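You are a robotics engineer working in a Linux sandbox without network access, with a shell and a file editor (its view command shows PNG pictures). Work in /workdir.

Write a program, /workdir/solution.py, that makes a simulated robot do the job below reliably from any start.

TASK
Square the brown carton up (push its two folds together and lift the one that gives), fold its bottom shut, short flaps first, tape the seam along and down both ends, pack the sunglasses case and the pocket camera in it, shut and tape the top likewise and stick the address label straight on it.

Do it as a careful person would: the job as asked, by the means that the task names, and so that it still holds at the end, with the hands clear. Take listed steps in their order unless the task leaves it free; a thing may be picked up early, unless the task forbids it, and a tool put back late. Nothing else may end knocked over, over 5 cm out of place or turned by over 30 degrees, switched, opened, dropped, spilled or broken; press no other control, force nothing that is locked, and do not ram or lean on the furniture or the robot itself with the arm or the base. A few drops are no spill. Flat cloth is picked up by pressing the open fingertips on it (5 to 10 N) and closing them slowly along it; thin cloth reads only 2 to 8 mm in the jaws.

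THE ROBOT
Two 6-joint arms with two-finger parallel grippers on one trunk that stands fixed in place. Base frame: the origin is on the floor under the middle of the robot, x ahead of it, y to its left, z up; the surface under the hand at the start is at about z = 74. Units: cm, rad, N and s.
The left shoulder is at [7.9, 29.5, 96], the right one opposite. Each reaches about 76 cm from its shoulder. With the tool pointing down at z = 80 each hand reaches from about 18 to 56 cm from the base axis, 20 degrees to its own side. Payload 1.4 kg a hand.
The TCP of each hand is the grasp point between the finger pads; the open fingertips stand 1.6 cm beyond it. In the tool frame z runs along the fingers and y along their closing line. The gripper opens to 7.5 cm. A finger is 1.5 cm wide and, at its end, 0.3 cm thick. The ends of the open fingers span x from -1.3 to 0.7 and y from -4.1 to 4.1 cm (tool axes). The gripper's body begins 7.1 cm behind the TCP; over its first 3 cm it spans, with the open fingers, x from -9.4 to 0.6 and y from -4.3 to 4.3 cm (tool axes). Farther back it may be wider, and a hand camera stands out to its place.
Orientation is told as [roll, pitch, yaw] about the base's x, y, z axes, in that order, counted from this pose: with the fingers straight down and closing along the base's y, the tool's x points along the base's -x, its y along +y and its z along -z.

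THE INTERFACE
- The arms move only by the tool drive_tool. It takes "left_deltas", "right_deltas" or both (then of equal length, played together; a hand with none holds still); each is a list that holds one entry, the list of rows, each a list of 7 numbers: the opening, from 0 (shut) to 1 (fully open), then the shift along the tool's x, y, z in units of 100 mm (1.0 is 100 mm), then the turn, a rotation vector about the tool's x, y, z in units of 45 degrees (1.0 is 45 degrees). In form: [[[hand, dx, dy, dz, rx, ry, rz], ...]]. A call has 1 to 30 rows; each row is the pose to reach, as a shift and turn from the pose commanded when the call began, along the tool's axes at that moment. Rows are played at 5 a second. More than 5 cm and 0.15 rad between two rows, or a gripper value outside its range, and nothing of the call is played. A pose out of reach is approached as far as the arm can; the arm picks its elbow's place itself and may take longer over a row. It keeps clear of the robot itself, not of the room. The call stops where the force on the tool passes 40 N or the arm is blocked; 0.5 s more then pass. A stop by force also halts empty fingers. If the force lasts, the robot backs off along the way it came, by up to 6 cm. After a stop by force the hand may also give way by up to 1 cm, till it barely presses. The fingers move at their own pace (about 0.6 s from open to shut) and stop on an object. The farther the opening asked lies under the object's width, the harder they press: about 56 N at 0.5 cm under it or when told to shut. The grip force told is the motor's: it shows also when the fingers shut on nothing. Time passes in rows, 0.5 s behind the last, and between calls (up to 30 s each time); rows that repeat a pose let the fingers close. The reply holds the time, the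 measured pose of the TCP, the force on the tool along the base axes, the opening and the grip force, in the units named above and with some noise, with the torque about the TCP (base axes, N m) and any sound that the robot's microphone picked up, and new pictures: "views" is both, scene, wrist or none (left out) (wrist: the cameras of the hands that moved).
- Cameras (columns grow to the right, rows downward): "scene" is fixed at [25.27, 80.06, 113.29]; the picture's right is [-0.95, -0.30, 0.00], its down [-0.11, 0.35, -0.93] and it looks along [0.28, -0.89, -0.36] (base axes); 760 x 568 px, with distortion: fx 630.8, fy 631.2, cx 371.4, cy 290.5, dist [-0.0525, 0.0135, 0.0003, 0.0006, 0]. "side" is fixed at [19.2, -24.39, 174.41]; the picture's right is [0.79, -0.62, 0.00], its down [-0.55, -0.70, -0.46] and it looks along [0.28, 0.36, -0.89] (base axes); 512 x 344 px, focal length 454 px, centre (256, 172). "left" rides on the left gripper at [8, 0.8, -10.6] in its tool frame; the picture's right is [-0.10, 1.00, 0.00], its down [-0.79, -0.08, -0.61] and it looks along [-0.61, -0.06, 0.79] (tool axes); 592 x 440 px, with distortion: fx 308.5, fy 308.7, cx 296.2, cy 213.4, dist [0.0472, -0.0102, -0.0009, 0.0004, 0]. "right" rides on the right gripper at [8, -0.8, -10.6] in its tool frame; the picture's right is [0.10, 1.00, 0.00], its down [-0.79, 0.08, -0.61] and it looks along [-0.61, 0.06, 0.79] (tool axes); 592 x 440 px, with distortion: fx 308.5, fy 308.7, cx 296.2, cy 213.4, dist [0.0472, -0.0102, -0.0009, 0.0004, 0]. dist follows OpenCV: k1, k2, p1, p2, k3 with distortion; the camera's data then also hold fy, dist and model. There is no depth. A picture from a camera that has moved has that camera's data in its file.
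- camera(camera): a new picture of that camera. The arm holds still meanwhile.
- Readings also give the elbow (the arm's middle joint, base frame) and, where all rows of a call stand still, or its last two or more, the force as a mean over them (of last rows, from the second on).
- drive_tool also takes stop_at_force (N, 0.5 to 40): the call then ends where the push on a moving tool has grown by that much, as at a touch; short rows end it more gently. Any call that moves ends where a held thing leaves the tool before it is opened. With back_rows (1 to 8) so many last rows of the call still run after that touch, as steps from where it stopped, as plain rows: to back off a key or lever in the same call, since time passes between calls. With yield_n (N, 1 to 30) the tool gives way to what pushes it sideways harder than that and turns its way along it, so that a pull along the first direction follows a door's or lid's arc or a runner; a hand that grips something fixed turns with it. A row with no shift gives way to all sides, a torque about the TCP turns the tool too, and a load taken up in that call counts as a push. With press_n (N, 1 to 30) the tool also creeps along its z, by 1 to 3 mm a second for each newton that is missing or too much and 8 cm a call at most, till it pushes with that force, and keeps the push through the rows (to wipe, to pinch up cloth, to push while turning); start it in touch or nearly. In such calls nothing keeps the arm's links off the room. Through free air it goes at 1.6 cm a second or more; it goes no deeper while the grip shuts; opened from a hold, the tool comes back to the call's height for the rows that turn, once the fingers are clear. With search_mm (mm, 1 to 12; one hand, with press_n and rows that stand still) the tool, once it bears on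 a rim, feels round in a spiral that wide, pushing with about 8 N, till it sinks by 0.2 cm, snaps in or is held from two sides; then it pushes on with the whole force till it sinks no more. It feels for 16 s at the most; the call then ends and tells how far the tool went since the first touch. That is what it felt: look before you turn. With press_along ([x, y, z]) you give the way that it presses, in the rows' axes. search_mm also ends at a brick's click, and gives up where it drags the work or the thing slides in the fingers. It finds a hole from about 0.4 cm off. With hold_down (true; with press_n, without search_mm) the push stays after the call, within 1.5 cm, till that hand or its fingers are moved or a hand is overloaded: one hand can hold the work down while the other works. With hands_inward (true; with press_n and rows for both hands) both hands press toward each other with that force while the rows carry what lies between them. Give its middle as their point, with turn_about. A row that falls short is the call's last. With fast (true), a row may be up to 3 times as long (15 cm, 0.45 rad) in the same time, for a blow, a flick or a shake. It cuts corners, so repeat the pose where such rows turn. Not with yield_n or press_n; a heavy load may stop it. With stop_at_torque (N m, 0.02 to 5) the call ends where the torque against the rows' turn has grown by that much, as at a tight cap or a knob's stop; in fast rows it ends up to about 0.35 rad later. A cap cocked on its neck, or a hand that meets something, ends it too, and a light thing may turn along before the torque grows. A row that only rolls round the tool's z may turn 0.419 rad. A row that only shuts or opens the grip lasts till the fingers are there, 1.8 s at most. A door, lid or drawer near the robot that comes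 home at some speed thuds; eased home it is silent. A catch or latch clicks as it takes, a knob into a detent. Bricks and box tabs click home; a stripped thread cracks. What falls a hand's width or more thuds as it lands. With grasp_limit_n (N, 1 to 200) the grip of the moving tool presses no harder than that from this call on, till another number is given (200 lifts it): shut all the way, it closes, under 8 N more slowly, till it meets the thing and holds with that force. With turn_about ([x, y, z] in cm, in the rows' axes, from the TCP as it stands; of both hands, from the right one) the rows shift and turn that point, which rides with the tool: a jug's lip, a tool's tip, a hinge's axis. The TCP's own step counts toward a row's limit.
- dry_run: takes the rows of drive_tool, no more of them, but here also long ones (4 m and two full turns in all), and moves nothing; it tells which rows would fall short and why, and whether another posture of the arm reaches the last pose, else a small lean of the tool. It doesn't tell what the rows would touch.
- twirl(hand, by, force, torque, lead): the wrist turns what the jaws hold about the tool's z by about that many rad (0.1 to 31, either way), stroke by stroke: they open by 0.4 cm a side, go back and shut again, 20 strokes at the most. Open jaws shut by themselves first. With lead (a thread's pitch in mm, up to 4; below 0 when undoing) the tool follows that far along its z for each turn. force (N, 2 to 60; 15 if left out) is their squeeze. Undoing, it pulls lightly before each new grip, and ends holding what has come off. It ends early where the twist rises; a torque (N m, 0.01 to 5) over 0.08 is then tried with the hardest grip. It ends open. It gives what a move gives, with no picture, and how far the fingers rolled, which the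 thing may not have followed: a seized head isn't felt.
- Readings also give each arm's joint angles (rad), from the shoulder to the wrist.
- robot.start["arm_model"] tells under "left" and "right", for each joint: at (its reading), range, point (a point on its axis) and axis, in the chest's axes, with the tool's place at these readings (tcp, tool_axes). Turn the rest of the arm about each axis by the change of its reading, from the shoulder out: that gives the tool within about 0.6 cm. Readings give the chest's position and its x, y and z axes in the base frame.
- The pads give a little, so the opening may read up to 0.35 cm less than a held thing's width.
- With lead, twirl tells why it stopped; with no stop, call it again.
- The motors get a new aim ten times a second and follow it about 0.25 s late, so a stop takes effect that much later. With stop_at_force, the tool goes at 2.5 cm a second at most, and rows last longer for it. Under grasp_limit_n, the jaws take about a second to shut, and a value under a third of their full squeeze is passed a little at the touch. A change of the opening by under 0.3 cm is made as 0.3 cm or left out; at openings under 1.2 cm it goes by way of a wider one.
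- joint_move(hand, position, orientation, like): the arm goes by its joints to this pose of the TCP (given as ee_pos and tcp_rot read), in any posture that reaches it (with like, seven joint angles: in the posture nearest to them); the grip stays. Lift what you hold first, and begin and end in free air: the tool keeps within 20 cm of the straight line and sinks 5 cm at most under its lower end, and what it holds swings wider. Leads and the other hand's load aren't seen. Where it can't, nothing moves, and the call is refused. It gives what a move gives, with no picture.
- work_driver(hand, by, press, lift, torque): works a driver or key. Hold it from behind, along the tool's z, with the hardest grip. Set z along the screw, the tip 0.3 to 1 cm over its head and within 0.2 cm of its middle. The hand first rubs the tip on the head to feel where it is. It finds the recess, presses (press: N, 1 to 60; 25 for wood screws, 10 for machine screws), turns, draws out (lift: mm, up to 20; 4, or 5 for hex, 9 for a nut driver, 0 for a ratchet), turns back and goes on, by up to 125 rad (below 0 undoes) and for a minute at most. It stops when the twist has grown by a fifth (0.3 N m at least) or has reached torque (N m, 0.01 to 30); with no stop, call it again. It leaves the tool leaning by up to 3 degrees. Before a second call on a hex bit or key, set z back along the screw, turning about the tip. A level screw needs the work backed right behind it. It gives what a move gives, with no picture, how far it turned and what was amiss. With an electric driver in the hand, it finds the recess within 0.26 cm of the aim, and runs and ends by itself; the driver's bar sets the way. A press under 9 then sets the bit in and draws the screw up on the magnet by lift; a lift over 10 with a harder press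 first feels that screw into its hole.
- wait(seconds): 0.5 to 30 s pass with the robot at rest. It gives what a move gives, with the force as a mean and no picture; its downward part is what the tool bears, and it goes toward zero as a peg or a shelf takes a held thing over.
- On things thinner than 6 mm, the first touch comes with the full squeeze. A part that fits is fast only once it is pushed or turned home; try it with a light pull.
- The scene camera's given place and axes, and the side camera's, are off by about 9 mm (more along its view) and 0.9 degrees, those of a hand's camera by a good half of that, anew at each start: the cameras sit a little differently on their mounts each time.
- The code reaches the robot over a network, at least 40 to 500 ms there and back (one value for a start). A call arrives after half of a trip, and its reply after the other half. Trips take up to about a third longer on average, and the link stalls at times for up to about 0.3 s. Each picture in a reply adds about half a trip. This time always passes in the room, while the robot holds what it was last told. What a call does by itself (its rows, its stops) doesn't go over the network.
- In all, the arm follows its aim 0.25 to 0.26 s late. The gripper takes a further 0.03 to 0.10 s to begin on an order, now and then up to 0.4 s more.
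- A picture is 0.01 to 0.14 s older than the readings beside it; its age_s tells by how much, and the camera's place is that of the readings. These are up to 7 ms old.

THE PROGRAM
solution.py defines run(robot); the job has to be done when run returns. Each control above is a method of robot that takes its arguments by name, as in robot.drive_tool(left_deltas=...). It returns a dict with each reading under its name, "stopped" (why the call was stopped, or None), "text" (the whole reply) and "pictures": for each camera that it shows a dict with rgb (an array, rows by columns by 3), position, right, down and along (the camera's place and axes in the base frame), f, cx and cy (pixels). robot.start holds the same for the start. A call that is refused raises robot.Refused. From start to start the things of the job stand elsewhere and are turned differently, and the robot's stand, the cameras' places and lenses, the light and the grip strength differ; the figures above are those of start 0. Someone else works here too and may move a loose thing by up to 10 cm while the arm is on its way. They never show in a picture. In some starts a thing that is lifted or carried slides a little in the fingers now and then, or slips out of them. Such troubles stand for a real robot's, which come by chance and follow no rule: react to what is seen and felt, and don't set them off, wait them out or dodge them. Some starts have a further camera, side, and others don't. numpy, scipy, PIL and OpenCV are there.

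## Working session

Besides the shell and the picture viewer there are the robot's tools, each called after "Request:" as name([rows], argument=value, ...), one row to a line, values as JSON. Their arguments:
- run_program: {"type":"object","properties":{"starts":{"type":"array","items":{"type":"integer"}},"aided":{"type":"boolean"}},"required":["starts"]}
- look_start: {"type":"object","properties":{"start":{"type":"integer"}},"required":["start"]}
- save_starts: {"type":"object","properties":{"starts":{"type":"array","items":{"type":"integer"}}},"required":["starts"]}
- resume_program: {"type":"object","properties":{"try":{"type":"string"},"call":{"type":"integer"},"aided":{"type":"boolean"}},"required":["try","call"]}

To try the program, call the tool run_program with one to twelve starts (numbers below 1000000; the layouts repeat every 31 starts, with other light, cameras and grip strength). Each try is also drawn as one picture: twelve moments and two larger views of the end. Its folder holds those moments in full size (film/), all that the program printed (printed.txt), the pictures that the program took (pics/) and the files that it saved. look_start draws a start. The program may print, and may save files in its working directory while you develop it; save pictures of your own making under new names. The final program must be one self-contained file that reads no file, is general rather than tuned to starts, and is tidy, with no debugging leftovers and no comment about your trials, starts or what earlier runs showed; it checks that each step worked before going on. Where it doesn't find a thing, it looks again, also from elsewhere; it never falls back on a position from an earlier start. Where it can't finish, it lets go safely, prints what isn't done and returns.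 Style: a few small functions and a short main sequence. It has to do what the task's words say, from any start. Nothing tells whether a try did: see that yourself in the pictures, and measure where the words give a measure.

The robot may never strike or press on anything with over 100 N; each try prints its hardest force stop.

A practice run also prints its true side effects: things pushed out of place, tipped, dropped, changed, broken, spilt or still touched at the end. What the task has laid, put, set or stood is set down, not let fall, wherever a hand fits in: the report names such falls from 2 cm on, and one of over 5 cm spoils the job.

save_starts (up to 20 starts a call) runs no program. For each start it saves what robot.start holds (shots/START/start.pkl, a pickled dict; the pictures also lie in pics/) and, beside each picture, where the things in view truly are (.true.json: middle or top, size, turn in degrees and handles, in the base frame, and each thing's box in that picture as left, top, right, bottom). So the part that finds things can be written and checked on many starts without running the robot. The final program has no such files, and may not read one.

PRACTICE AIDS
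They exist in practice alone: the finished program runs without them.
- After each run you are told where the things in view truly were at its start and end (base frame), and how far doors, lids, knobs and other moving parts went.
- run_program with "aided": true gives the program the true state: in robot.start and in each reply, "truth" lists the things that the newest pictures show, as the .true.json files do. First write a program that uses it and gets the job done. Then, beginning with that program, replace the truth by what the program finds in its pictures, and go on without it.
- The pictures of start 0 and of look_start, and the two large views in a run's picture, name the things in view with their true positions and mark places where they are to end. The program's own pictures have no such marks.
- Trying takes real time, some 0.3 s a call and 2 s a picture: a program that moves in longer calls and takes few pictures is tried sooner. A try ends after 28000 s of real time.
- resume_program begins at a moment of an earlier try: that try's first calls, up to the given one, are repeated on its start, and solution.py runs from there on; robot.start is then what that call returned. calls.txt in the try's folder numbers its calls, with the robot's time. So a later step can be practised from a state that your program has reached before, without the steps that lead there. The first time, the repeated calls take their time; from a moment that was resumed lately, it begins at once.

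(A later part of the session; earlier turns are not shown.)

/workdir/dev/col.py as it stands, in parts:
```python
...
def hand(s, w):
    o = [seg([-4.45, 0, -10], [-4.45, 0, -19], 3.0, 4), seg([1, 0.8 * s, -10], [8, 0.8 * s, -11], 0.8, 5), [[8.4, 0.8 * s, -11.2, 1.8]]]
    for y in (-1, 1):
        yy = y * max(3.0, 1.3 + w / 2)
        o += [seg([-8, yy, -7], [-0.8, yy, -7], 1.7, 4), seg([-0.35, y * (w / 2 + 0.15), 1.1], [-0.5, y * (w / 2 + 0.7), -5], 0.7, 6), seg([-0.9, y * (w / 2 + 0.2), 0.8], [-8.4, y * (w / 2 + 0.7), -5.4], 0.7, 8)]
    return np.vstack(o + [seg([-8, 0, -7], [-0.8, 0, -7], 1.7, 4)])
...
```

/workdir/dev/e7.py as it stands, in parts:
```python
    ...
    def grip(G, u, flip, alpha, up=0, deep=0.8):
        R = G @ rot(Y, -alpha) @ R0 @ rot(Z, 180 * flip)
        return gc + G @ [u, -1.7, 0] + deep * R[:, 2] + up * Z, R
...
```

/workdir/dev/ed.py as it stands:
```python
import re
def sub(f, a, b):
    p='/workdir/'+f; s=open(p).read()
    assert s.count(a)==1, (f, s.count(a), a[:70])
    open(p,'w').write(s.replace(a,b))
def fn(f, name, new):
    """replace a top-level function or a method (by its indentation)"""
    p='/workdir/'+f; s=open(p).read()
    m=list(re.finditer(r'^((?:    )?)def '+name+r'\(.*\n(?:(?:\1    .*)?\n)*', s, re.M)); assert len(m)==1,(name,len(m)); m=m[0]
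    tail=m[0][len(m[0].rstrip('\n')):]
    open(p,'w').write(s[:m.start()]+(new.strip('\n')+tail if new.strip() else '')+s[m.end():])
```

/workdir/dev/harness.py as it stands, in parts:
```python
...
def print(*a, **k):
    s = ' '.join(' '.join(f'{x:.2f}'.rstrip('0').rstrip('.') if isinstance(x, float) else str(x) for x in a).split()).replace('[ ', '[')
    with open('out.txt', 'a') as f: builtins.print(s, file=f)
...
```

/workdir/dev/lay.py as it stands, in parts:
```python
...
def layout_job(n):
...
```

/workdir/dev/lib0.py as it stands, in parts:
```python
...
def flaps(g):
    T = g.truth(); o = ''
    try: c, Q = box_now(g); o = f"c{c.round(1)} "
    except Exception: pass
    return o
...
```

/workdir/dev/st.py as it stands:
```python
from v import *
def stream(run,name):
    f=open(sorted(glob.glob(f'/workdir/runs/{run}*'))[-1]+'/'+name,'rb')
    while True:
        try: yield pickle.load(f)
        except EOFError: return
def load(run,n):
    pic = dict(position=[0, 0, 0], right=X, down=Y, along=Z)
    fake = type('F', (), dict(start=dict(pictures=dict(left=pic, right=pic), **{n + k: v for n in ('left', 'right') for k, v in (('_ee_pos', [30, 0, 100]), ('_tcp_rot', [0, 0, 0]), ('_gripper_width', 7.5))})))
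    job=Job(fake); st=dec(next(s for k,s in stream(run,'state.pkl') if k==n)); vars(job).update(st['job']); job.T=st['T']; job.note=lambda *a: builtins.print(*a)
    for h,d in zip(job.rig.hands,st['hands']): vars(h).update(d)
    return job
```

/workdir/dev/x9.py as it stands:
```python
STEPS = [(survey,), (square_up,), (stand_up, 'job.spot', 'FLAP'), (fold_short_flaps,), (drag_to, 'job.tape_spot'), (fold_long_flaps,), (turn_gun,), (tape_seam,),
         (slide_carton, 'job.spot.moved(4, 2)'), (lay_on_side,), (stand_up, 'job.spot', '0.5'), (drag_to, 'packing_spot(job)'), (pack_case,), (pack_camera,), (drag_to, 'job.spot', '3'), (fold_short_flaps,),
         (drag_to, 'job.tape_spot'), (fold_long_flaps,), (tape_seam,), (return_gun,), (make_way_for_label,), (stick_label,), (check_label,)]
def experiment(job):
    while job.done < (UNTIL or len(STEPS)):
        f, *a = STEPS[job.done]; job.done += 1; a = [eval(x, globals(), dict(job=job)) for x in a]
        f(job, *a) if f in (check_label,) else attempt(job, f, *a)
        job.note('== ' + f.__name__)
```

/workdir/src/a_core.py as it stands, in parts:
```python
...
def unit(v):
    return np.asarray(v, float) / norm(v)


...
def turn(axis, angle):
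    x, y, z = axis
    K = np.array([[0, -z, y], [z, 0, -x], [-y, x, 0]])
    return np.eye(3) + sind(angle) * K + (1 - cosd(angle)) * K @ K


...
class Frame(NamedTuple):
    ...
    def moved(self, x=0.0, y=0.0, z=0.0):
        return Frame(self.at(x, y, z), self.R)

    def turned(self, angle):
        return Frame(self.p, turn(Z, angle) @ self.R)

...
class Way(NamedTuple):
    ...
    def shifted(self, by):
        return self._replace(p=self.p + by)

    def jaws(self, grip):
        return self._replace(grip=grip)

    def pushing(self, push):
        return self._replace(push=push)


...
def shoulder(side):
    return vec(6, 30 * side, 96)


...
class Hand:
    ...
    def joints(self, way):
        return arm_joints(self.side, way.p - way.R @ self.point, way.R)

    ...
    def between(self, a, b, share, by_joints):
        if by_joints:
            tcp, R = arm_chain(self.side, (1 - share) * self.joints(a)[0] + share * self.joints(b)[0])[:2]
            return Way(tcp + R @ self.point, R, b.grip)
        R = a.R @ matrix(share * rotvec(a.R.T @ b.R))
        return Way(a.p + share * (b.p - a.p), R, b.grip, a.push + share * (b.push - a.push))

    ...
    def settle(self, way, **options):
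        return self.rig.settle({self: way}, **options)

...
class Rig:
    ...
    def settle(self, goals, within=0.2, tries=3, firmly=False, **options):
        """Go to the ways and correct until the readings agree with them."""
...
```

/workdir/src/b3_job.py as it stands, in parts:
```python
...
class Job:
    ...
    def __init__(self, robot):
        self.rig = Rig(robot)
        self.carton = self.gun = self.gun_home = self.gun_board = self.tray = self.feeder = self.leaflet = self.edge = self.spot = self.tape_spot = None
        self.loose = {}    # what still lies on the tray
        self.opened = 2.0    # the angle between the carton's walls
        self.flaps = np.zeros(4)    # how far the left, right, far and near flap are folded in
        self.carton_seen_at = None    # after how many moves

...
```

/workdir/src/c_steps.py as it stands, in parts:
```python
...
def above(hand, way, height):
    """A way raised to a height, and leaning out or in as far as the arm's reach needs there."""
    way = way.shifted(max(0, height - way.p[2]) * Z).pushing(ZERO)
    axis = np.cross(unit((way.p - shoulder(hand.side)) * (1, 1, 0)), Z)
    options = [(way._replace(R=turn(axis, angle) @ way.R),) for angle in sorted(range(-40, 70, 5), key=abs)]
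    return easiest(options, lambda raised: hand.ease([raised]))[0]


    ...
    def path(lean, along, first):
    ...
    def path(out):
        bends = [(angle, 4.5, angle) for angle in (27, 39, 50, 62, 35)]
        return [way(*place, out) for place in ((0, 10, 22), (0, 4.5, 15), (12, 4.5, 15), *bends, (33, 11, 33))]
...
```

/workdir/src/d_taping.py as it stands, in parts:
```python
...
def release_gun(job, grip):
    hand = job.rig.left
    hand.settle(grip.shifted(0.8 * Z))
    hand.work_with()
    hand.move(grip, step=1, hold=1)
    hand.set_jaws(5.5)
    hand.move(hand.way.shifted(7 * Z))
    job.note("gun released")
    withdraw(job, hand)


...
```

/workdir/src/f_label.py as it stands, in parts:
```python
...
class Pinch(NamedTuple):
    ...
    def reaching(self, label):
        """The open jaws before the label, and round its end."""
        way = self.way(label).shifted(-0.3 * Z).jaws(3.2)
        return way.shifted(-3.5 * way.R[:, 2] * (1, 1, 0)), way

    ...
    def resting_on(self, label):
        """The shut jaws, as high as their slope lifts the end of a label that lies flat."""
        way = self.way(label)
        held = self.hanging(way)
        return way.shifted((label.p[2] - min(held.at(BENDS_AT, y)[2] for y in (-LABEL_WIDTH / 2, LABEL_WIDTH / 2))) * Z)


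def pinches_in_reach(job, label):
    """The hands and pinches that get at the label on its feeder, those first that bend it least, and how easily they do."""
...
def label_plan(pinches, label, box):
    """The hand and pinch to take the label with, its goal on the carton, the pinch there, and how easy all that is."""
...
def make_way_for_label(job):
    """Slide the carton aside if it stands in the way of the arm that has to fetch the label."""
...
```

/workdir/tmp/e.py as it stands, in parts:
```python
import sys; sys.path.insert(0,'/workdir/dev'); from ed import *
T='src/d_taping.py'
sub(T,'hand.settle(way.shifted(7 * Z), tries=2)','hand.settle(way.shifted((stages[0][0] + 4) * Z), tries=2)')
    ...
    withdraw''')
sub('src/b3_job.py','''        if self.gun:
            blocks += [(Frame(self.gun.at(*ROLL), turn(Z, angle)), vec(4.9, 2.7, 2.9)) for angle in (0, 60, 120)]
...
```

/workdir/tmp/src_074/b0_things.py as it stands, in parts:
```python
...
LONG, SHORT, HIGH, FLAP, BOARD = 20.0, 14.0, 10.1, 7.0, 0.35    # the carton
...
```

```bash
cd /workdir && cat src/f_label.py src/b0_things.py; sed -n 356,392p src/a_core.py
```

```text
# ---------------------------------------------------------------- the label

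OFF_SEAM = 2.3
BENDS_AT, SAG = -1.9, 14    # along the label; degrees that it hangs beyond the jaws' slope


class Pinch(NamedTuple):
    """How the jaws hold the label's end: turned from end-on toward a side, and sloping along it and across it."""
    turned: float
    roll: float
    pitch: float
    twist: float

    @property
    def point(self):
        return vec(-4.4 - 0.55 * sind(self.turned) ** 2, -2 * sind(self.turned), 0)

    def way(self, label):
        return Way(label.at(*self.point) + 0.1 * Z, label.R @ turn(Y, self.pitch) @ tool(self.turned, 90 - self.twist, self.roll), 0)

    def reaching(self, label):
        """The open jaws before the label, and round its end."""
        way = self.way(label).shifted(-0.3 * Z).jaws(3.2)
        return way.shifted(-3.5 * way.R[:, 2] * (1, 1, 0)), way

    def hanging(self, way):
        """The label as it hangs from the jaws."""
        R = way.R @ tool(self.turned, 90, self.roll).T
        return Frame(way.p + R @ (BENDS_AT * X - self.point), R @ turn(Y, SAG)).moved(-BENDS_AT)

    def resting_on(self, label):
        """The shut jaws, as high as their slope lifts the end of a label that lies flat."""
        way = self.way(label)
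        held = self.hanging(way)
        return way.shifted((label.p[2] - min(held.at(BENDS_AT, y)[2] for y in (-LABEL_WIDTH / 2, LABEL_WIDTH / 2))) * Z)


def pinches_in_reach(job, label):
    """The hands and pinches that get at the label on its feeder, those first that bend it least, and how easily they do."""
    def ease(hand, pinch):
        before, way = pinch.reaching(label)
        reach = min(hand.joints(w)[1] for w in (before, way, way.shifted(3 * Z))) / 6
        return min(reach, clearance(hand.balls(way), job.blocks("label")) / 0.3, clearance(hand.balls(before), [DECK, TABLE_TOP]))

    def awkwardness(option):
        hand, pinch = option
        return np.degrees(np.arccos(abs(pinch.way(label).R[2, 1]))) + abs(pinch.turned) / 2 + 20 * (hand.side > 0)
    pinches = itertools.starmap(Pinch, itertools.product(np.linspace(-105, 105, 29), (-90, 90), (15, 25), (0, 8, 16)))
    options = [(*option, ease(*option)) for option in sorted(itertools.product(job.rig.hands, pinches), key=awkwardness)]
    enough = min(0.5, max(option[2] for option in options))
    return [option for option in options if option[2] >= enough]


def label_plan(pinches, label, box):
    """The hand and pinch to take the label with, its goal on the carton, the pinch there, and how easy all that is."""
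    carton = [(box.moved(z=-HIGH / 2 - 0.3), CARTON)]

    @functools.cache
    def laying(hand, turned, roll):
        def ease(goal, pinch):
            way = pinch.resting_on(goal)
            return min(hand.joints(way.shifted(8 * Z))[1] / 8, hand.ease([way], carton) / 0.7, 1.5 - pinch.twist / 40)
        goals = [Frame(box.at(x, 0, 0.45), box.R @ turn(Z, -90 * hand.side)) for x in (OFF_SEAM, -OFF_SEAM)]
        option = easiest([(goal, Pinch(turned, roll, pitch, twist)) for twist in (0, 10, 20, 30) for pitch in (25, 35, 15) for goal in goals], ease)
        return *option, ease(*option)

    def ease(hand, pinch, at_feeder):
        arm = np.vstack([part(way) for way in pinch.reaching(label) for part in (hand.balls, hand.forearm)])
        return min(at_feeder, clearance(arm, carton) / 1.5, laying(hand, *pinch[:2])[2])
    hand, pinch, at_feeder = easiest(pinches, ease)
    return hand, pinch, *laying(hand, *pinch[:2])[:2], ease(hand, pinch, at_feeder)


def make_way_for_label(job):
    """Slide the carton aside if it stands in the way of the arm that has to fetch the label."""
    box, pinches = job.find_upright(), pinches_in_reach(job, job.feeder)

    def ease(place):
        if place is not box and not (job.is_free(place.moved(z=TABLE - place.p[2]), 10, 2.5) and place.p[0] < job.leaflet.p[0] - 18):
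            return -100
        return label_plan(pinches, job.feeder, place)[-1] / (0.6 if place is box else 1)
    shifts = sorted(itertools.product((0, 3, 6, 9), range(0, 25, 4), (0, 20, 40)), key=lambda shift: norm(vec(*shift) / (1, 1, 4)))
    place, = easiest([(box,)] + [(Frame(box.p + (dx, dy, 0), box.R).turned(angle),) for dx, dy, angle in shifts[1:]], ease)
    job.note("way", place.p - box.p, place.yaw, ease(place))
    if place is not box:
        slide_carton(job, place)


def take_label(job, hand, pinch, label):
    before, way = pinch.reaching(label)
    approach(job, {hand: before}, 96)
    hand.settle(before)
    job.snap(hand.name)
    hand.move(way, step=1, hold=1, steer=0.5)
    job.note("at label", job.lab())
    shut = pinch.resting_on(label)
    hand.move(shut.jaws(0), step=0.5, hold=4, grasp_limit_n=20)
    job.note("pinched", job.lab())
    hand.move(shut.shifted(3 * Z), above(hand, shut, 99), step=1.5)
    job.note("lifted", job.lab())


def facing_way(hand, thing, clear_of):
    """A pose whose camera looks at a flat thing as squarely as the arm allows."""
    way = functools.partial(viewing_way, thing.p)

    def ease(*option):
        return min(hand.ease([way(*option)]), gap_between(hand.balls(way(*option)), clear_of) / 5, way(*option).p[2] - 96)
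    options = itertools.product(range(0, 360, 20), (30, 42, 54), (36, 30))
    return way(*easiest(sorted(options, key=lambda option: tool(*option[:2])[:, 2] @ thing.R[:, 2]), ease))


def lay_label(job, hand, pinch, goal):
    """Line the hanging label up by the other hand's camera, set its far corner down, and lower the rest."""
    def low_corner(label):
        downhill = -np.copysign(1, label.R[2, 1]) * label.R[:, 1]
        return label.at(LABEL_LENGTH / 2) + LABEL_WIDTH / 2 * downhill, downhill
    hover = pinch.way(goal)
    hover = hover.shifted((goal.p[2] + 3 - low_corner(pinch.hanging(hover))[0][2]) * Z)
    job.rig.travel({hand: above(hand, hover, 99)})
    hand.settle(hover)
    job.rig.travel({hand.other: facing_way(hand.other, pinch.hanging(hover), hand.balls(hover))})
    label = job.find_hanging_label(hand.other, pinch.hanging(hover))
    corner, downhill = low_corner(label)
    straighten = turn(Z, heading(goal.R[:, 1]) - heading(label.R[:, 1]))
    arm, downhill = straighten @ (hover.p - corner), straighten @ downhill
    pivot = goal.at(LABEL_LENGTH / 2) + LABEL_WIDTH / 2 * unit(downhill * (1, 1, 0))
    axis = straighten @ label.R[:, 1]
    slope = np.degrees(np.arctan2(arm @ np.cross(goal.R[:, 0], axis), -arm @ goal.R[:, 0]))
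    ways = [Way(pivot + turn(axis, angle - slope) @ arm, straighten @ hover.R) for angle in np.linspace(slope, 7, 5)]
    job.note("hanging", job.lab(), heading(straighten[:, 0]), slope)
    hand.settle(ways[0].shifted(2 * Z))
    for way in ways:
        hand.move(way, step=1, hold=1, steer=0.5)
        job.note("lay", job.lab())


def dab(hand, way):
    hand.move(way.shifted(2 * Z), hold=1, steer=0.8)
    hand.move(way.pushing(-7 * Z), step=1, hold=3)


def press_label(job, holder, goal):
    """Pin the label's far end, take the jaws off it, and press it on all over."""
    hand, point = holder.other, goal.at(3.8) + 2 * holder.way.R[:, 2] @ goal.R[:, 1] * goal.R[:, 1]
    leaving = holder.way.shifted(-3 * unit(holder.way.R[:, 2] * (1, 1, 0))).jaws(1.2)

    def ease(way):
        return min(gap_between(hand.balls(way), holder.balls(holder.way)) / 3, hand.ease([way, way.shifted(4 * Z)]))
    outward = heading(point - shoulder(hand.side))
    way, = easiest([(Way(point, tool(outward + aside, lean), 0),) for lean in (20, 35, 50) for aside in (0, 30, -30, 60, -60)], ease)
    job.rig.travel({hand: above(hand, way.shifted(-8 * way.R[:, 2]), 96)})
    dab(hand, way)
    job.note("pressed", job.lab())
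    holder.set_jaws(1.2)
    holder.move(leaving, step=0.7, hold=1)
    job.note("let go", job.lab())
    holder.move(above(holder, leaving.shifted(-4 * leaving.R[:, 2] - 5 * goal.R[:, 0]), 97))
    job.rig.travel({holder: rest_way(holder, 15)})
    holder.aside = True
    for along, across in itertools.product((3.8, 0, -3.8), (-2.2, 2.2)):
        hand.move(hand.way.pushing(ZERO).shifted(2 * Z))
        dab(hand, way._replace(p=goal.at(along, across)))
    job.note("dabbed", job.lab())
    hand.move(hand.way.pushing(ZERO).shifted(2 * Z))
    withdraw(job, hand)


def stick_label(job):
    label, box = job.find_loose("label"), job.find_upright()
    hand, taking, goal, laying, _ = label_plan(pinches_in_reach(job, label), label, box)
    job.note("plan", hand.name, *taking, _, *laying[2:], round(box.local(goal.p)[0]))
    take_label(job, hand, taking, label)
    lay_label(job, hand, laying, goal)
    press_label(job, hand, goal)
    job.label = goal


def check_label(job):
    box = job.find_upright()
    label = job.find("label", label_parts, job.label, job.rig.hands, span=4)[0]
    expect(abs(wrap(label.yaw - box.yaw, 90)) < 10 and norm(label.p - box.p) < 5, "the label does not sit straight on the carton")


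# ---------------------------------------------------------------- the things

LONG, SHORT, HIGH, FLAP, BOARD = 20.0, 14.0, 10.1, 7.0, 0.35    # the carton
CARTON = vec(SHORT / 2 + BOARD, LONG / 2 + BOARD, HIGH / 2 + BOARD)
CARTON_SLACK = (4, 6, 6, 6, 6)    # degrees that its walls and flaps may stand otherwise than expected
TRAY_TOP, TRAY, GUN_BOARD = TABLE + 1.2, vec(16.5, 8.5, 0.6), vec(16.5, 7.5, 0.6)
LABEL_LENGTH, LABEL_WIDTH, LABEL_HEIGHT = 11.4, 7.6, TRAY_TOP + 7.5
SIZES = {"case": vec(5.2, 14, 3.8), "camera": vec(5.6, 9.6, 3.4), "label": vec(LABEL_LENGTH, LABEL_WIDTH, 0.2)}
ROLL, ROLLER, HANDLE = vec(4.1, 1.0, 0), vec(14.2, -5.1, 0), vec(-6, -1.7, -0.8)    # on the tape gun
ROLLER_RADIUS, GUN_HEIGHT, GUN_WEIGHT = 1.15, TRAY_TOP + 2.9, 4.9
TAPING_YAW = -42.0
        return sound in heard

    def move(self, plans, step=3.5, hold=0, steer=0.0, firmly=False, by_joints=False, **options):
        """Play each hand's ways together. With steer, that share of the miss is made up for from then on."""
        plans = {hand: [ways] if isinstance(ways, Way) else ways for hand, ways in plans.items()}
        rows = {hand: [] for hand in plans}
        for k in range(max(map(len, plans.values()))):
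            goals = {hand: ways[min(k, len(ways) - 1)] for hand, ways in plans.items()}
            goals = {hand: way.jaws(hand.way.grip) if way.grip is None else way for hand, way in goals.items()}
            count = max(hand.rows_needed(hand.way, goal, step, by_joints) for hand, goal in goals.items())
            for hand, goal in goals.items():
                rows[hand] += [hand.between(hand.way, goal, (i + 1) / count, by_joints) for i in range(count)]
                hand.way = goal
        went = self.play({hand: ways + ways[-1:] * hold for hand, ways in rows.items()}, options)
        for hand in plans:
            hand.bias = np.clip(hand.bias + steer * hand.miss(firmly), -3, 3)
        return went

    def play(self, rows, options):
        """Tells whether all rows were in reach."""
        rows = {hand: self.within_limits(hand, ways) for hand, ways in rows.items()}
        length, self.moves = max(map(len, rows.values())), self.moves + 1
        for first in range(0, length, 30):
            parts = {hand: (poses + poses[-1:] * length)[first:min(first + 30, length)] for hand, poses in rows.items()}
            reply = self.call("drive_tool", **{hand.name + "_deltas": hand.send(part) for hand, part in parts.items()}, **options)
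            fell_short = re.search(r"out of reach.*?row (\d+)", reply["text"])
            for hand, part in parts.items():
                if reply["stopped"] or fell_short:
                    hand.resync()
                if fell_short and not reply["stopped"]:
                    hand.sent = part[int(fell_short[1]) - 1][:2]
            expect(not reply["stopped"], reply["stopped"])
            if fell_short:
                return False
        return True

    @staticmethod
```

```bash
cd /workdir && dev/mk x9.py && time dev/mock
```

```text
calls 546 seconds 920.6
grip_gun l.things 31 4:-0.2@1395 14:-0.2@1395 21:-0.2@1395 0:-0.1@1395 1:-0.1@1395
release_gun l.things 31 0:-1.5@1407 1:-1.5@1407 2:-1.5@1407 3:-1.5@1407 4:-1.5@1407
stand_up r.deck 11 17:-0.4@1169 3:-0.3@1168 6:-0.3@1168 19:-0.3@1169 30:-0.3@1168
press_label r.reach 2 5:-2.3@1927 11:2.3@1923
lay_strip arms 6 7:0.7@1565 13:0.7@1565 30:0.7@1565 11:0.9@1565 26:0.9@1565
fold_long_flaps r.reach 1 8:0.2@1302
grip_item r.reach 3 9:1.1@1693 23:1.7@1693 10:1.9@1693
pack r.reach 2 9:2.0@1728 23:3.0@1728
grip_item r.things 1 10:-0.2@1694
take_label r.reach 2 18:-12.7@1856 16:-8.4@1856
crease_walls l.things 1 18:-0.4@1110
lay_label r.reach 1 18:2.0@1885
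push l.deck 1 19:-0.2@1065
press_label r.deck 1 20:0.3@1923
real	3m42.285s
user	7m6.888s
sys	0m1.045s
```

```bash
cd /workdir && sed -n '1856p;1927p;1923p;1885p;1169p' solution.py; cat dev/g8.py dev/lay.py; sed -n 68,150p src/c_steps.py
```

```text
    hand.move(start, step=2, hold=1)
    approach(job, {hand: before}, 96)
    job.rig.travel({hand: above(hand, hover, 99)})
    holder.move(above(holder, leaving.shifted(-4 * leaving.R[:, 2] - 5 * goal.R[:, 0]), 97))
        hand.move(hand.way.pushing(ZERO).shifted(2 * Z))
from lay import *
import time
for n in [int(a) for a in sys.argv[1:]] or range(31):
    job=layout_job(n); L=job.feeder; del job.loose['case'], job.loose['camera']; t=time.time()
    job.carton=job.tape_spot.moved(z=HIGH+BOARD).turned(3); job.find_upright=lambda: job.carton; job.flaps[:]=90
    def slide(job,place): job.carton=place
    G['slide_carton']=slide; make_way_for_label(job); P=pinches_in_reach(job,L)
    h,a,goal,b,e=label_plan(P,L,job.carton)
    vh,w=next_viewpoint(job,[job.rig.right],L.p,[])
    print(n,(job.carton.p-job.tape_spot.p)[:2].round(),round(job.carton.yaw),h.name,*a,'lay',*b[2:],'ease %.1f'%e,len(P),'view',w.p.round(),'%.0fs'%(time.time()-t),flush=True)
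from st import *
import col
EDGES=[29.3, 24, 22, 24, 29.3, 26, 28, 30, 35, 28, 34.3, 29.3, 28.3, 30, 29.3, 24, 27, 29, 29.5, 22, 26, 29.8, 18, 30.5, 23, 23, 19.5, 26, 26, 18, 30]
def layout_job(n):
    st=pickle.load(open(f'/workdir/shots/{n}/start.pkl','rb')); S=col.scene(n); T=S['T']; job=Job(type('R',(),dict(start=st))); job.note=lambda *a: None
    t=true_frame(T,'tray'); job.tray=level(*t.p[:2],74.6,t.yaw); job.loose=on_tray(job.tray); job.feeder=job.loose['label']; job.edge=EDGES[n]
    if 'blue tape gun' not in T:
        p=S['c']+S['Q']@[0,10,0]; T['blue tape gun']={'centre':[S['c'][0]+3,p[1]+abs(S['Q'][1,0])*12+11,78.1],'yaw':0}
    job.gun=true_frame(T,'tape gun'); job.gun_board = job.gun.moved(0.7, 0, TABLE + TRAY[2] - GUN_HEIGHT); job.leaflet=level(max(60,S['c'][0]+15)+5,S['c'][1]-7,74,0)
    job.spot, job.tape_spot = job.free_spot(max(36, job.edge + 8.5), 0), job.free_spot(max(38.5, job.edge + 10.5), TAPING_YAW)
    return job
def fold_way(hand, flat, x, lean, out, inset=0.0, higher=0.0):
    """The jaws so far open that, with the outer fingertip on the table, the inner one is level with a fold's crease."""
    fold, height = (LONG / 2, 0.42) if hand.side > 0 else (-LONG / 2 - SHORT, 0.6 + higher)
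    spread = height / (sind(lean) * cosd(out))
    p = flat.at(x, fold + hand.side * (spread / 2 * cosd(lean) - inset), height / 2 + 0.15)
    return Way(p, flat.R @ turn(Y, -out) @ turn(X, -hand.side * lean) @ DOWN, spread - 0.6)


def fold_path(angle):
    """How far the right fingertip has gone with its fold when the carton is open by an angle."""
    return 13.3 * vec(0, 1 - cosd(angle), max(0, sind(angle) - 0.035))


def fold_ways(job, flat, higher=0.0):
    """Places on the two folds for the hands, and how easily they get there, clear of what stands beside the carton."""
    def ease(hand, way):
        high = way.shifted(flat.R @ fold_path(60)) if hand.side < 0 else way
        return hand.ease([way.shifted(0.9 * hand.side * flat.R[:, 1]), high], job.blocks())
    postures = {job.rig.left: ((19, 10), (14, 10), (19, 0)), job.rig.right: ((19, 10), (19, 0))}
    ways = {hand: easiest([(fold_way(hand, flat, 0, lean, out, higher=higher),) for lean, out in options], functools.partial(ease, hand))[0]
            for hand, options in postures.items()}
    return ways, min(itertools.starmap(ease, ways.items()))


def make_room(job):
    """Slide the flat carton, if need be, to where both hands get at its folds."""
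    flat = job.carton

    def ease(place):
        return min(fold_ways(job, place)[1], job.room_around(place.moved(y=-SHORT / 2), (HIGH / 2 + FLAP, (LONG + SHORT) / 2)) / 0.6,
                   (place.p[0] - job.edge - 6 - 17 * abs(sind(place.yaw))) / 2, (25 - abs(place.yaw)) / 10)

    def pressing(hand, x, out):
        return [fold_way(hand, place, x, 19, out, 5).shifted(0.7 * Z) for place in (flat, goal)]
    shifts = sorted(itertools.product(range(-14, 5, 2), range(-7, 8), (0, 0.5, 1)), key=lambda shift: norm(shift * vec(1, 1, flat.yaw / 4)))
    goal, = easiest([(level(*flat.p + vec(dx, dy, 0), flat.yaw * (1 - share)),) for dx, dy, share in shifts], ease)
    job.note("room", ease(flat), ease(goal), goal.p - flat.p, goal.yaw - flat.yaw)
    if ease(goal) < ease(flat) + 0.4:
        return
    paths = {hand: easiest([(pressing(hand, x, out),) for x in (0, -3) for out in (10, 0, 20, 30)], hand.ease)[0] for hand in job.rig.hands}
    approach(job, {hand: start.shifted(2.5 * Z) for hand, (start, _) in paths.items()}, 92)
    for k in (0, 1, 1):
        job.rig.move({hand: path[k].pushing(-5 * Z) for hand, path in paths.items()}, step=0.7, hold=2, steer=0.8 * k)
    job.rig.move({hand: end.shifted(2.5 * Z) for hand, (_, end) in paths.items()}, step=1.5)
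    withdraw(job, *job.rig.hands)
    job.carton = goal
    job.find_lying([2])


def meet_folds(job, higher):
    """Come down beside the folds and slide in against them. Tells the ways there, unless a finger has landed on something."""
    rig, tube = job.rig, job.carton
    across, ways = tube.R[:, 1], fold_ways(job, tube, higher)[0]
    approach(job, {hand: way.shifted(1.1 * hand.side * across + 2.5 * Z) for hand, way in ways.items()}, 92)
    for gap, inward in ((1.1, 0), (0, 4)):
        rig.move({hand: way.shifted(gap * hand.side * across).pushing(-4 * Z - inward * hand.side * across) for hand, way in ways.items()}, step=0.5, hold=2)
        job.note("meet")
    apart = norm(rig.left.p - rig.right.p) - norm(ways[rig.left].p - ways[rig.right].p)
    if abs(apart) < 1.5 and all(hand.p[2] < way.p[2] + 0.55 for hand, way in ways.items()):
        return [way._replace(p=hand.p) for hand, way in ways.items()]


def open_fold(job, low, fold, force):
    """Push the folds together and lift the right one. If it does not give, lower it again. Tells whether the finger slid off."""
    rig, left, right = job.rig, job.rig.left, job.rig.right

    def push(angle, newtons):
        """Tells how much nearer the fingertips are than on the flat carton."""
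        top = fold.shifted(job.carton.R @ fold_path(angle))
        line = newtons * unit(top.p - low.p)
        rig.move({left: low.pushing(line * (1, 1, 0) - 4 * Z), right: top.pushing(-line)}, step=0.7, hold=1)
        job.note("push", angle, newtons, norm(low.p - fold.p) - norm(left.p - right.p))
        return norm(low.p - fold.p) - norm(left.p - right.p)
    for angle, newtons, least, most in [(0, 9, -1, 2.5), (10, 14, -1, 3), (10, force, -1, 4), (20, force, -1, 4), (28, 19, -1, 4), (40, 11, 1.5, 4), (52, 7, 2, 7)]:
        nearer = push(angle, newtons)
        if nearer < least and not MOCK:
            push(10, 3)
        if not least < nearer < most and not MOCK:
            break
    return nearer >= most


def foot_way(job, tube, lean):
```

```bash
cd /workdir/dev && TAGS="plan way" ./mock 16 18 5 | head -12; cat > g9.py <<'E'
from lay import *
for n in (16,18):
    job=layout_job(n); L=job.feeder; del job.loose['case'], job.loose['camera']
    job.carton=job.tape_spot.moved(z=HIGH+BOARD).turned(3); job.flaps[:]=90
    h,a,goal,b,e=label_plan(pinches_in_reach(job,L),L,job.carton)
    before,way=a.reaching(L); up=above(h,before,96)
    print(n,a,L.p,L.yaw,e)
    for s in np.linspace(0,1,7):
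        w=h.between(up,before,s,False); print(w.p,*h.joints(w))
    for s in np.linspace(0,1,7):
        w=h.between(up,before,s,True); print(' J',w.p,*h.joints(w))
E
python3 g9.py
```

```text
16 way [0. 0. 0.] -42.0 2.4
18 way [0. 0. 0.] -42.0 2.0
16 plan right -7.5 -90 15 0 1.4 25 0 2
18 plan right -22.5 -90 15 0 1.2 25 0 2
5 way [0. 8. 0.] -42.0 1.1
5 plan left 82.5 90 25 16 1.1 25 10 2
calls 557 seconds 945.2
grip_gun l.things 3 5:-0.1@1395 16:-0.1@1395 18:-0.1@1395
release_gun l.things 3 5:-1.5@1407 16:-1.5@1407 18:-1.5@1407
take_label r.reach 2 18:-12.7@1856 16:-8.4@1856
crease_walls l.things 1 18:-0.4@1110
lay_label r.reach 1 18:2.0@1885
16 Pinch(turned=np.float64(-7.5), roll=-90, pitch=15, twist=0) [ 38.55 -25.26  82.7 ] 78.0 1.4285714285714286
[ 36.24 -32.7   96.  ] [-35.7   37.63  78.07 110.18  66.56  45.3 ] -8.37870757686514
[ 36.24 -32.7   93.75] [-35.76  39.85  79.99 106.12  66.81  46.18] -4.316533337063447
[ 36.24 -32.7   91.5 ] [-35.82  42.37  81.46 102.22  67.07  47.06] -0.4209325050968289
[ 36.24 -32.7   89.25] [-35.88  45.17  82.48  98.51  67.32  47.96] 3.2918088644746746
[ 36.24 -32.7   87.  ] [-35.94  48.24  83.05  95.    67.58  48.86] 6.801527740432206
[ 36.24 -32.7   84.75] [-35.99  51.53  83.18  91.71  67.83  49.79] 10.085422696385521
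[ 36.24 -32.7   82.5 ] [-36.05  55.05  82.85  88.68  68.08  50.72] 13.119206507413125
 J [ 36.24 -32.7   96.  ] [-35.7   37.63  78.07 110.18  66.56  45.3 ] -8.37870757686514
 J [ 36.51 -32.9   93.72] [-35.76  40.53  78.86 106.6   66.81  46.21] -4.795721896152074
 J [ 36.67 -33.01  91.45] [-35.82  43.43  79.66 103.01  67.07  47.11] -1.2127362154390795
 J [ 36.72 -33.05  89.18] [-35.88  46.34  80.46  99.43  67.32  48.01] 2.3702494652740285
 J [ 36.66 -33.01  86.93] [-35.94  49.24  81.26  95.85  67.57  48.91] 5.953235145987065
 J [ 36.5  -32.89  84.7 ] [-35.99  52.14  82.05  92.26  67.83  49.82] 9.536220826700045
 J [ 36.24 -32.7   82.5 ] [-36.05  55.05  82.85  88.68  68.08  50.72] 13.119206507413097
18 Pinch(turned=np.float64(-22.5), roll=-90, pitch=15, twist=0) [ 43.75 -22.45  82.7 ] 99.0 1.1756350647561291
[ 42.86 -30.28  96.  ] [-26.81  47.82  59.29 114.54  73.03  53.74] -12.736390264228916
[ 42.86 -30.28  93.75] [-26.77  49.75  61.12 110.62  72.79  52.8 ] -8.823012437160614
[ 42.86 -30.28  91.5 ] [-26.72  51.98  62.43 106.95  72.54  51.87] -5.145474917079355
[ 42.86 -30.28  89.25] [-26.68  54.48  63.23 103.51  72.29  50.96] -1.7077180105994074
[ 42.86 -30.28  87.  ] [-26.64  57.25  63.55 100.32  72.04  50.06] 1.4809230552820196
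[ 42.86 -30.28  84.75] [-26.59  60.26  63.37  97.39  71.79  49.18] 4.407017159141347
[ 42.86 -30.28  82.5 ] [-26.55  63.5   62.71  94.75  71.54  48.31] 7.053810388536746
 J [ 42.86 -30.28  96.  ] [-26.81  47.82  59.29 114.54  73.03  53.74] -12.736390264228916
 J [ 43.12 -30.41  93.75] [-26.77  50.43  59.86 111.24  72.79  52.84] -9.438023488768025
 J [ 43.27 -30.49  91.49] [-26.72  53.05  60.43 107.94  72.54  51.93] -6.139656713307019
 J [ 43.32 -30.52  89.23] [-26.68  55.66  61.   104.64  72.29  51.03] -2.8412899378460423
 J [ 43.27 -30.49  86.98] [-26.64  58.27  61.57 101.34  72.04  50.12] 0.4570768376148777
 J [ 43.12 -30.41  84.73] [-26.59  60.89  62.14  98.04  71.79  49.22] 3.755443613075826
 J [ 42.86 -30.28  82.5 ] [-26.55  63.5   62.71  94.75  71.54  48.31] 7.053810388536746
```

```bash
cd /workdir && python3 - <<'E'
import sys; sys.path.insert(0,'/workdir/dev')
from ed import *
sub('src/c_steps.py',"    axis = np.cross(unit((way.p - shoulder(hand.side)) * (1, 1, 0)), Z)\n","    axis = turn(Z, hand.joints(way)[0][0]) @ -Y\n")
E
cd dev; python3 g9.py | grep -v J; cd ..; dev/r 074_start31 262 272 200
```

```text
16 Pinch(turned=np.float64(-7.5), roll=-90, pitch=15, twist=0) [ 38.55 -25.26  82.7 ] 78.0 1.4285714285714286
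[ 36.24 -32.7   96.  ] [-36.05  21.38  90.67  89.53  68.08  50.72] 12.269796235909979
[ 36.24 -32.7   93.75] [-36.05  26.16  91.02  88.56  68.08  50.72] 13.236303762962066
[ 36.24 -32.7   91.5 ] [-36.05  31.32  90.75  87.83  68.08  50.72] 13.966014198714191
[ 36.24 -32.7   89.25] [-36.05  36.84  89.83  87.41  68.08  50.72] 14.387904824622268
[ 36.24 -32.7   87.  ] [-36.05  42.65  88.22  87.37  68.08  50.72] 14.431338371772995
[ 36.24 -32.7   84.75] [-36.05  48.74  85.9   87.77  68.08  50.72] 14.029146789151497
[ 36.24 -32.7   82.5 ] [-36.05  55.05  82.85  88.68  68.08  50.72] 13.119206507413153
18 Pinch(turned=np.float64(-22.5), roll=-90, pitch=15, twist=0) [ 43.75 -22.45  82.7 ] 99.0 1.1756350647561291
[ 42.86 -30.28  96.  ] [-26.55  32.7   74.28  88.97  71.54  48.31] 12.828245476910979
[ 42.86 -30.28  93.75] [-26.55  37.03  73.98  89.11  71.54  48.31] 12.692766287248162
[ 42.86 -30.28  91.5 ] [-26.55  41.7   73.09  89.5   71.54  48.31] 12.300505925067341
[ 42.86 -30.28  89.25] [-26.55  46.68  71.57  90.2   71.54  48.31] 11.59891472074787
[ 42.86 -30.28  87.  ] [-26.55  51.98  69.37  91.27  71.54  48.31] 10.53210108941093
[ 42.86 -30.28  84.75] [-26.55  57.58  66.44  92.76  71.54  48.31] 9.039778085964045
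[ 42.86 -30.28  82.5 ] [-26.55  63.5   62.71  94.75  71.54  48.31] 7.053810388536789
[262] gun gripped L[45. 44.5 75.7]e[0.2 0.1 0.1] C[35.7,8.9,86.1]y-138t90 bbf=53 fbf=53 ftf=1 lbf=89 lw=88 rbf=89
[269] STOP stopped in row 1 (left hand): the force on the tool passed its limit at 53 N (the readings are from after the stop); the commanded pose is now the measured one []
turn_gun: stopped in row 1 (left hand): the force on the tool passed its limit at 53 N (the readings are from after the stop); the commanded pose is now the measured one
[269] TROUBLE L[40.9 54.4 75.5]e[0. 0. 0.] C[35.7,8.9,86.1]y-138t90 bbf=53 fbf=53 ftf=1 lbf=89 lw=88 rbf=89
```

```bash
cd /workdir && python3 - <<'E'
import sys; sys.path.insert(0,'/workdir/dev')
from ed import *
sub('src/d_taping.py',"    hand.settle(grip.shifted(0.8 * Z))\n","    hand.settle(grip.shifted(0.8 * Z).pushing(-0.5 * Z))\n")
sub('src/b3_job.py',"self.spot = self.tape_spot = None\n","self.spot = self.tape_spot = self.label = None\n")
E
dev/mk x9.py && time dev/mock 0 5 9 11 16 18 20 23
```

```text
calls 567 seconds 997.0
grip_gun l.things 8 0:-0.1@1395 5:-0.1@1395 9:-0.1@1395 11:-0.1@1395 16:-0.1@1395
release_gun l.things 8 0:-0.1@1408 5:-0.1@1408 9:-0.1@1408 11:-0.1@1408 16:-0.1@1408
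stand_up r.deck 1 5:0.1@1168
press_label r.reach 2 11:-13.6@1923 5:-2.3@1927
grip_item r.reach 2 9:1.1@1693 23:1.7@1693
pack r.reach 2 9:2.0@1728 23:3.0@1728
lay_strip arms 1 11:0.9@1565
crease_walls l.things 1 18:-0.4@1110
press_label r.deck 1 20:0.3@1923
real	1m5.283s
user	1m57.923s
sys	0m0.319s
```

```bash
cd /workdir/dev && cat > g9.py <<'E'
from lay import *
for n in range(31):
    job=layout_job(n); L=job.feeder; del job.loose['case'], job.loose['camera']
    job.carton=job.tape_spot.moved(z=HIGH+BOARD); job.flaps[:]=90; job.find_upright=lambda: job.carton
    def slide(job,place): job.carton=place
    G['slide_carton']=slide; make_way_for_label(job)
    h,a,goal,b,e=label_plan(pinches_in_reach(job,L),L,job.carton)
    w=b.resting_on(goal); leaving=w.shifted(-3*unit(w.R[:,2]*(1,1,0))).jaws(1.2)
    far=leaving.shifted(-4 * leaving.R[:, 2] - 5 * goal.R[:, 0]); up=above(h,far,97)
    print(n,h.name,*b,'%.1f'%e,[round(float(h.joints(x)[1]),1) for x in (w,leaving,far,up)], h.joints(w)[0], h.joints(far)[0], flush=True)
E
python3 g9.py
```

```text
0 right -105.0 -90 25 10 1.0 [8.0, 4.1, -0.3, -0.3] [ 60.63  47.59 103.42 -44.44 -79.97 -82.19] [  68.07   36.66  111.69   -5.84  -86.41 -118.33]
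1 right 0.0 90 25 0 1.4 [13.6, 6.8, -10.7, 13.4] [ 43.11  17.65 147.36 -49.94   4.43  92.07] [ 38.26 -18.32 171.72 -38.07   8.82  94.15]
2 right 0.0 90 25 0 1.4 [13.6, 6.8, -10.7, 13.4] [ 43.11  17.65 147.36 -49.94   4.43  92.07] [ 38.26 -18.32 171.72 -38.07   8.82  94.15]
3 right -7.5 90 25 0 1.1 [21.5, 14.7, -3.4, 11.2] [ 54.4   22.06 139.52 -46.08 -13.29  87.22] [ 62.79  -1.96 164.35 -45.75 -20.83  83.37]
4 right 0.0 -90 25 0 1.1 [30.2, 30.4, 11.9, 21.7] [ 42.83  29.63 121.81 -36.36   4.68 -87.81] [ 40.14   9.73 149.12 -43.64   7.12 -86.66]
5 left 75.0 90 35 0 1.0 [11.2, 16.2, 9.2, 9.2] [  8.84  29.16 142.28 -63.01 -61.98  39.54] [ 28.38  21.78 131.25 -13.03 -78.83   6.47]
6 right 0.0 -90 25 0 1.4 [19.3, 13.2, -0.8, 14.1] [ 23.03  19.41 141.67 -43.86  22.49 -78.87] [  4.91  -6.62 161.82 -32.64  38.26 -68.43]
7 right 0.0 90 25 0 1.4 [17.1, 10.3, -7.5, 14.8] [ 39.95  19.18 143.86 -47.82   7.3   93.42] [ 32.92 -10.36 168.48 -42.34  13.64  96.5 ]
8 right 0.0 90 25 0 1.3 [28.3, 28.4, 17.6, 26.3] [ 48.81  32.84 115.19 -33.03  -0.73  89.66] [ 49.19  13.47 143.43 -41.89  -1.08  89.5 ]
9 left 105.0 90 15 20 1.0 [7.8, 2.1, 2.6, 10.7] [-20.44  23.56 148.41 -66.45  -1.88  74.44] [ -5.41  15.4  158.41 -67.63 -16.34  70.3 ]
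10 right 30.0 90 25 0 1.4 [15.8, 12.4, 0.4, 0.4] [ 28.23  30.61 116.21 -24.09  47.39 102.19] [ 13.51  14.69 132.56 -12.07  58.94 117.63]
11 right 30.0 90 25 0 1.4 [15.2, 10.0, -14.2, -14.2] [ 27.45  18.09 140.18 -35.08  48.05 102.82] [  4.71  -3.12 149.52   1.63  64.44 132.19]
12 right 0.0 90 25 0 1.4 [31.7, 26.2, 7.1, 18.2] [ 56.8   26.84 127.54 -39.12  -7.97  86.25] [ 61.88   6.11 153.88 -44.34 -12.56  84.04]
13 right 0.0 -90 25 0 1.4 [23.8, 17.6, 3.5, 16.8] [ 21.39  21.44 137.24 -41.13  23.95 -78.05] [  4.36  -1.57 157.54 -33.17  38.72 -68.05]
14 right 0.0 -90 25 0 1.3 [29.2, 22.3, 4.3, 16.4] [ 33.62  24.69 131.75 -40.74  13.01 -83.82] [ 24.76   3.08 156.69 -42.87  20.95 -79.71]
15 right 0.0 90 25 0 1.4 [13.6, 6.8, -10.7, 13.4] [ 43.11  17.65 147.36 -49.94   4.43  92.07] [ 38.26 -18.32 171.72 -38.07   8.82  94.15]
16 right -7.5 -90 25 0 1.4 [15.8, 9.1, -7.1, 10.2] [ 28.4   17.92 145.17 -47.89  10.28 -81.72] [ 15.43 -13.1  168.09 -38.14  21.94 -75.8 ]
17 right 0.0 -90 25 0 1.4 [26.1, 19.4, 2.3, 15.2] [ 30.6   23.09 134.89 -41.93  15.72 -82.46] [ 19.28   0.48 158.72 -41.21  25.81 -76.96]
18 right -22.5 -90 25 0 1.2 [17.8, 11.3, -6.6, 10.0] [ 41.53  19.41 143.2  -48.56 -16.61 -87.15] [ 47.81  -7.96 167.59 -44.66 -22.33 -89.91]
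19 right 0.0 90 25 0 1.2 [18.6, 11.6, -6.8, 14.9] [ 48.07  19.96 142.37 -47.33  -0.06  89.97] [ 48.12  -7.99 167.79 -44.8   -0.11  89.95]
20 right -15.0 90 25 0 1.4 [20.2, 14.7, 0.7, 14.5] [ 65.31  21.84 140.78 -44.34 -30.5   81.61] [ 83.73  -1.77 160.26 -32.37 -46.16  69.12]
21 right 0.0 -90 25 0 1.4 [24.6, 18.3, 3.0, 16.2] [ 24.43  22.06 136.37 -41.47  21.25 -79.55] [  9.24  -0.81 158.02 -36.33  34.57 -71.26]
22 left 52.5 90 25 0 1.4 [20.5, 17.0, 12.9, 12.9] [ -3.81  29.08 120.82 -17.57 -67.54  29.61] [ 13.33  34.75  97.61  48.17 -75.09 -20.85]
23 left 67.5 90 25 0 1.1 [12.5, 8.9, 8.1, 8.1] [ 16.29  31.38 124.   -25.05 -75.53  27.28] [ 31.47  43.63  88.27  71.39 -79.86 -46.92]
24 left 60.0 90 25 0 1.4 [24.5, 20.3, 12.0, 12.0] [ -3.34  33.4  122.05 -37.2  -63.49  42.33] [ 13.46  31.67 109.19  10.01 -76.     7.87]
25 left 90.0 90 25 20 1.0 [26.8, 19.9, 18.0, 25.3] [-20.29  20.71 134.24 -46.46 -12.31  59.53] [ -6.02  10.85 143.02 -43.74 -25.79  54.54]
26 right 15.0 90 25 0 1.0 [26.2, 19.9, 2.1, 15.3] [ 43.99  22.79 134.48 -41.74  18.63  91.79] [ 35.26  -0.22 158.94 -41.59  26.45  95.97]
27 right 0.0 90 25 0 1.4 [24.1, 17.0, -1.8, 12.3] [ 52.22  22.47 136.91 -44.32  -3.82  88.21] [ 55.26  -1.42 162.77 -46.17  -6.58  86.92]
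28 right 0.0 90 25 0 1.3 [20.4, 13.4, -5.2, 10.4] [ 49.53  20.77 140.6  -46.36  -1.39  89.35] [ 50.76  -5.53 166.2  -45.65  -2.5   88.83]
29 right 0.0 -90 25 0 1.1 [19.8, 13.5, -0.9, 13.9] [ 24.06  19.69 141.23 -43.89  21.58 -79.37] [  6.71  -6.11 161.89 -33.96  36.73 -69.64]
30 right 0.0 -90 25 0 1.4 [23.8, 17.6, 3.5, 16.8] [ 21.39  21.44 137.24 -41.13  23.95 -78.05] [  4.36  -1.57 157.54 -33.17  38.72 -68.05]
```

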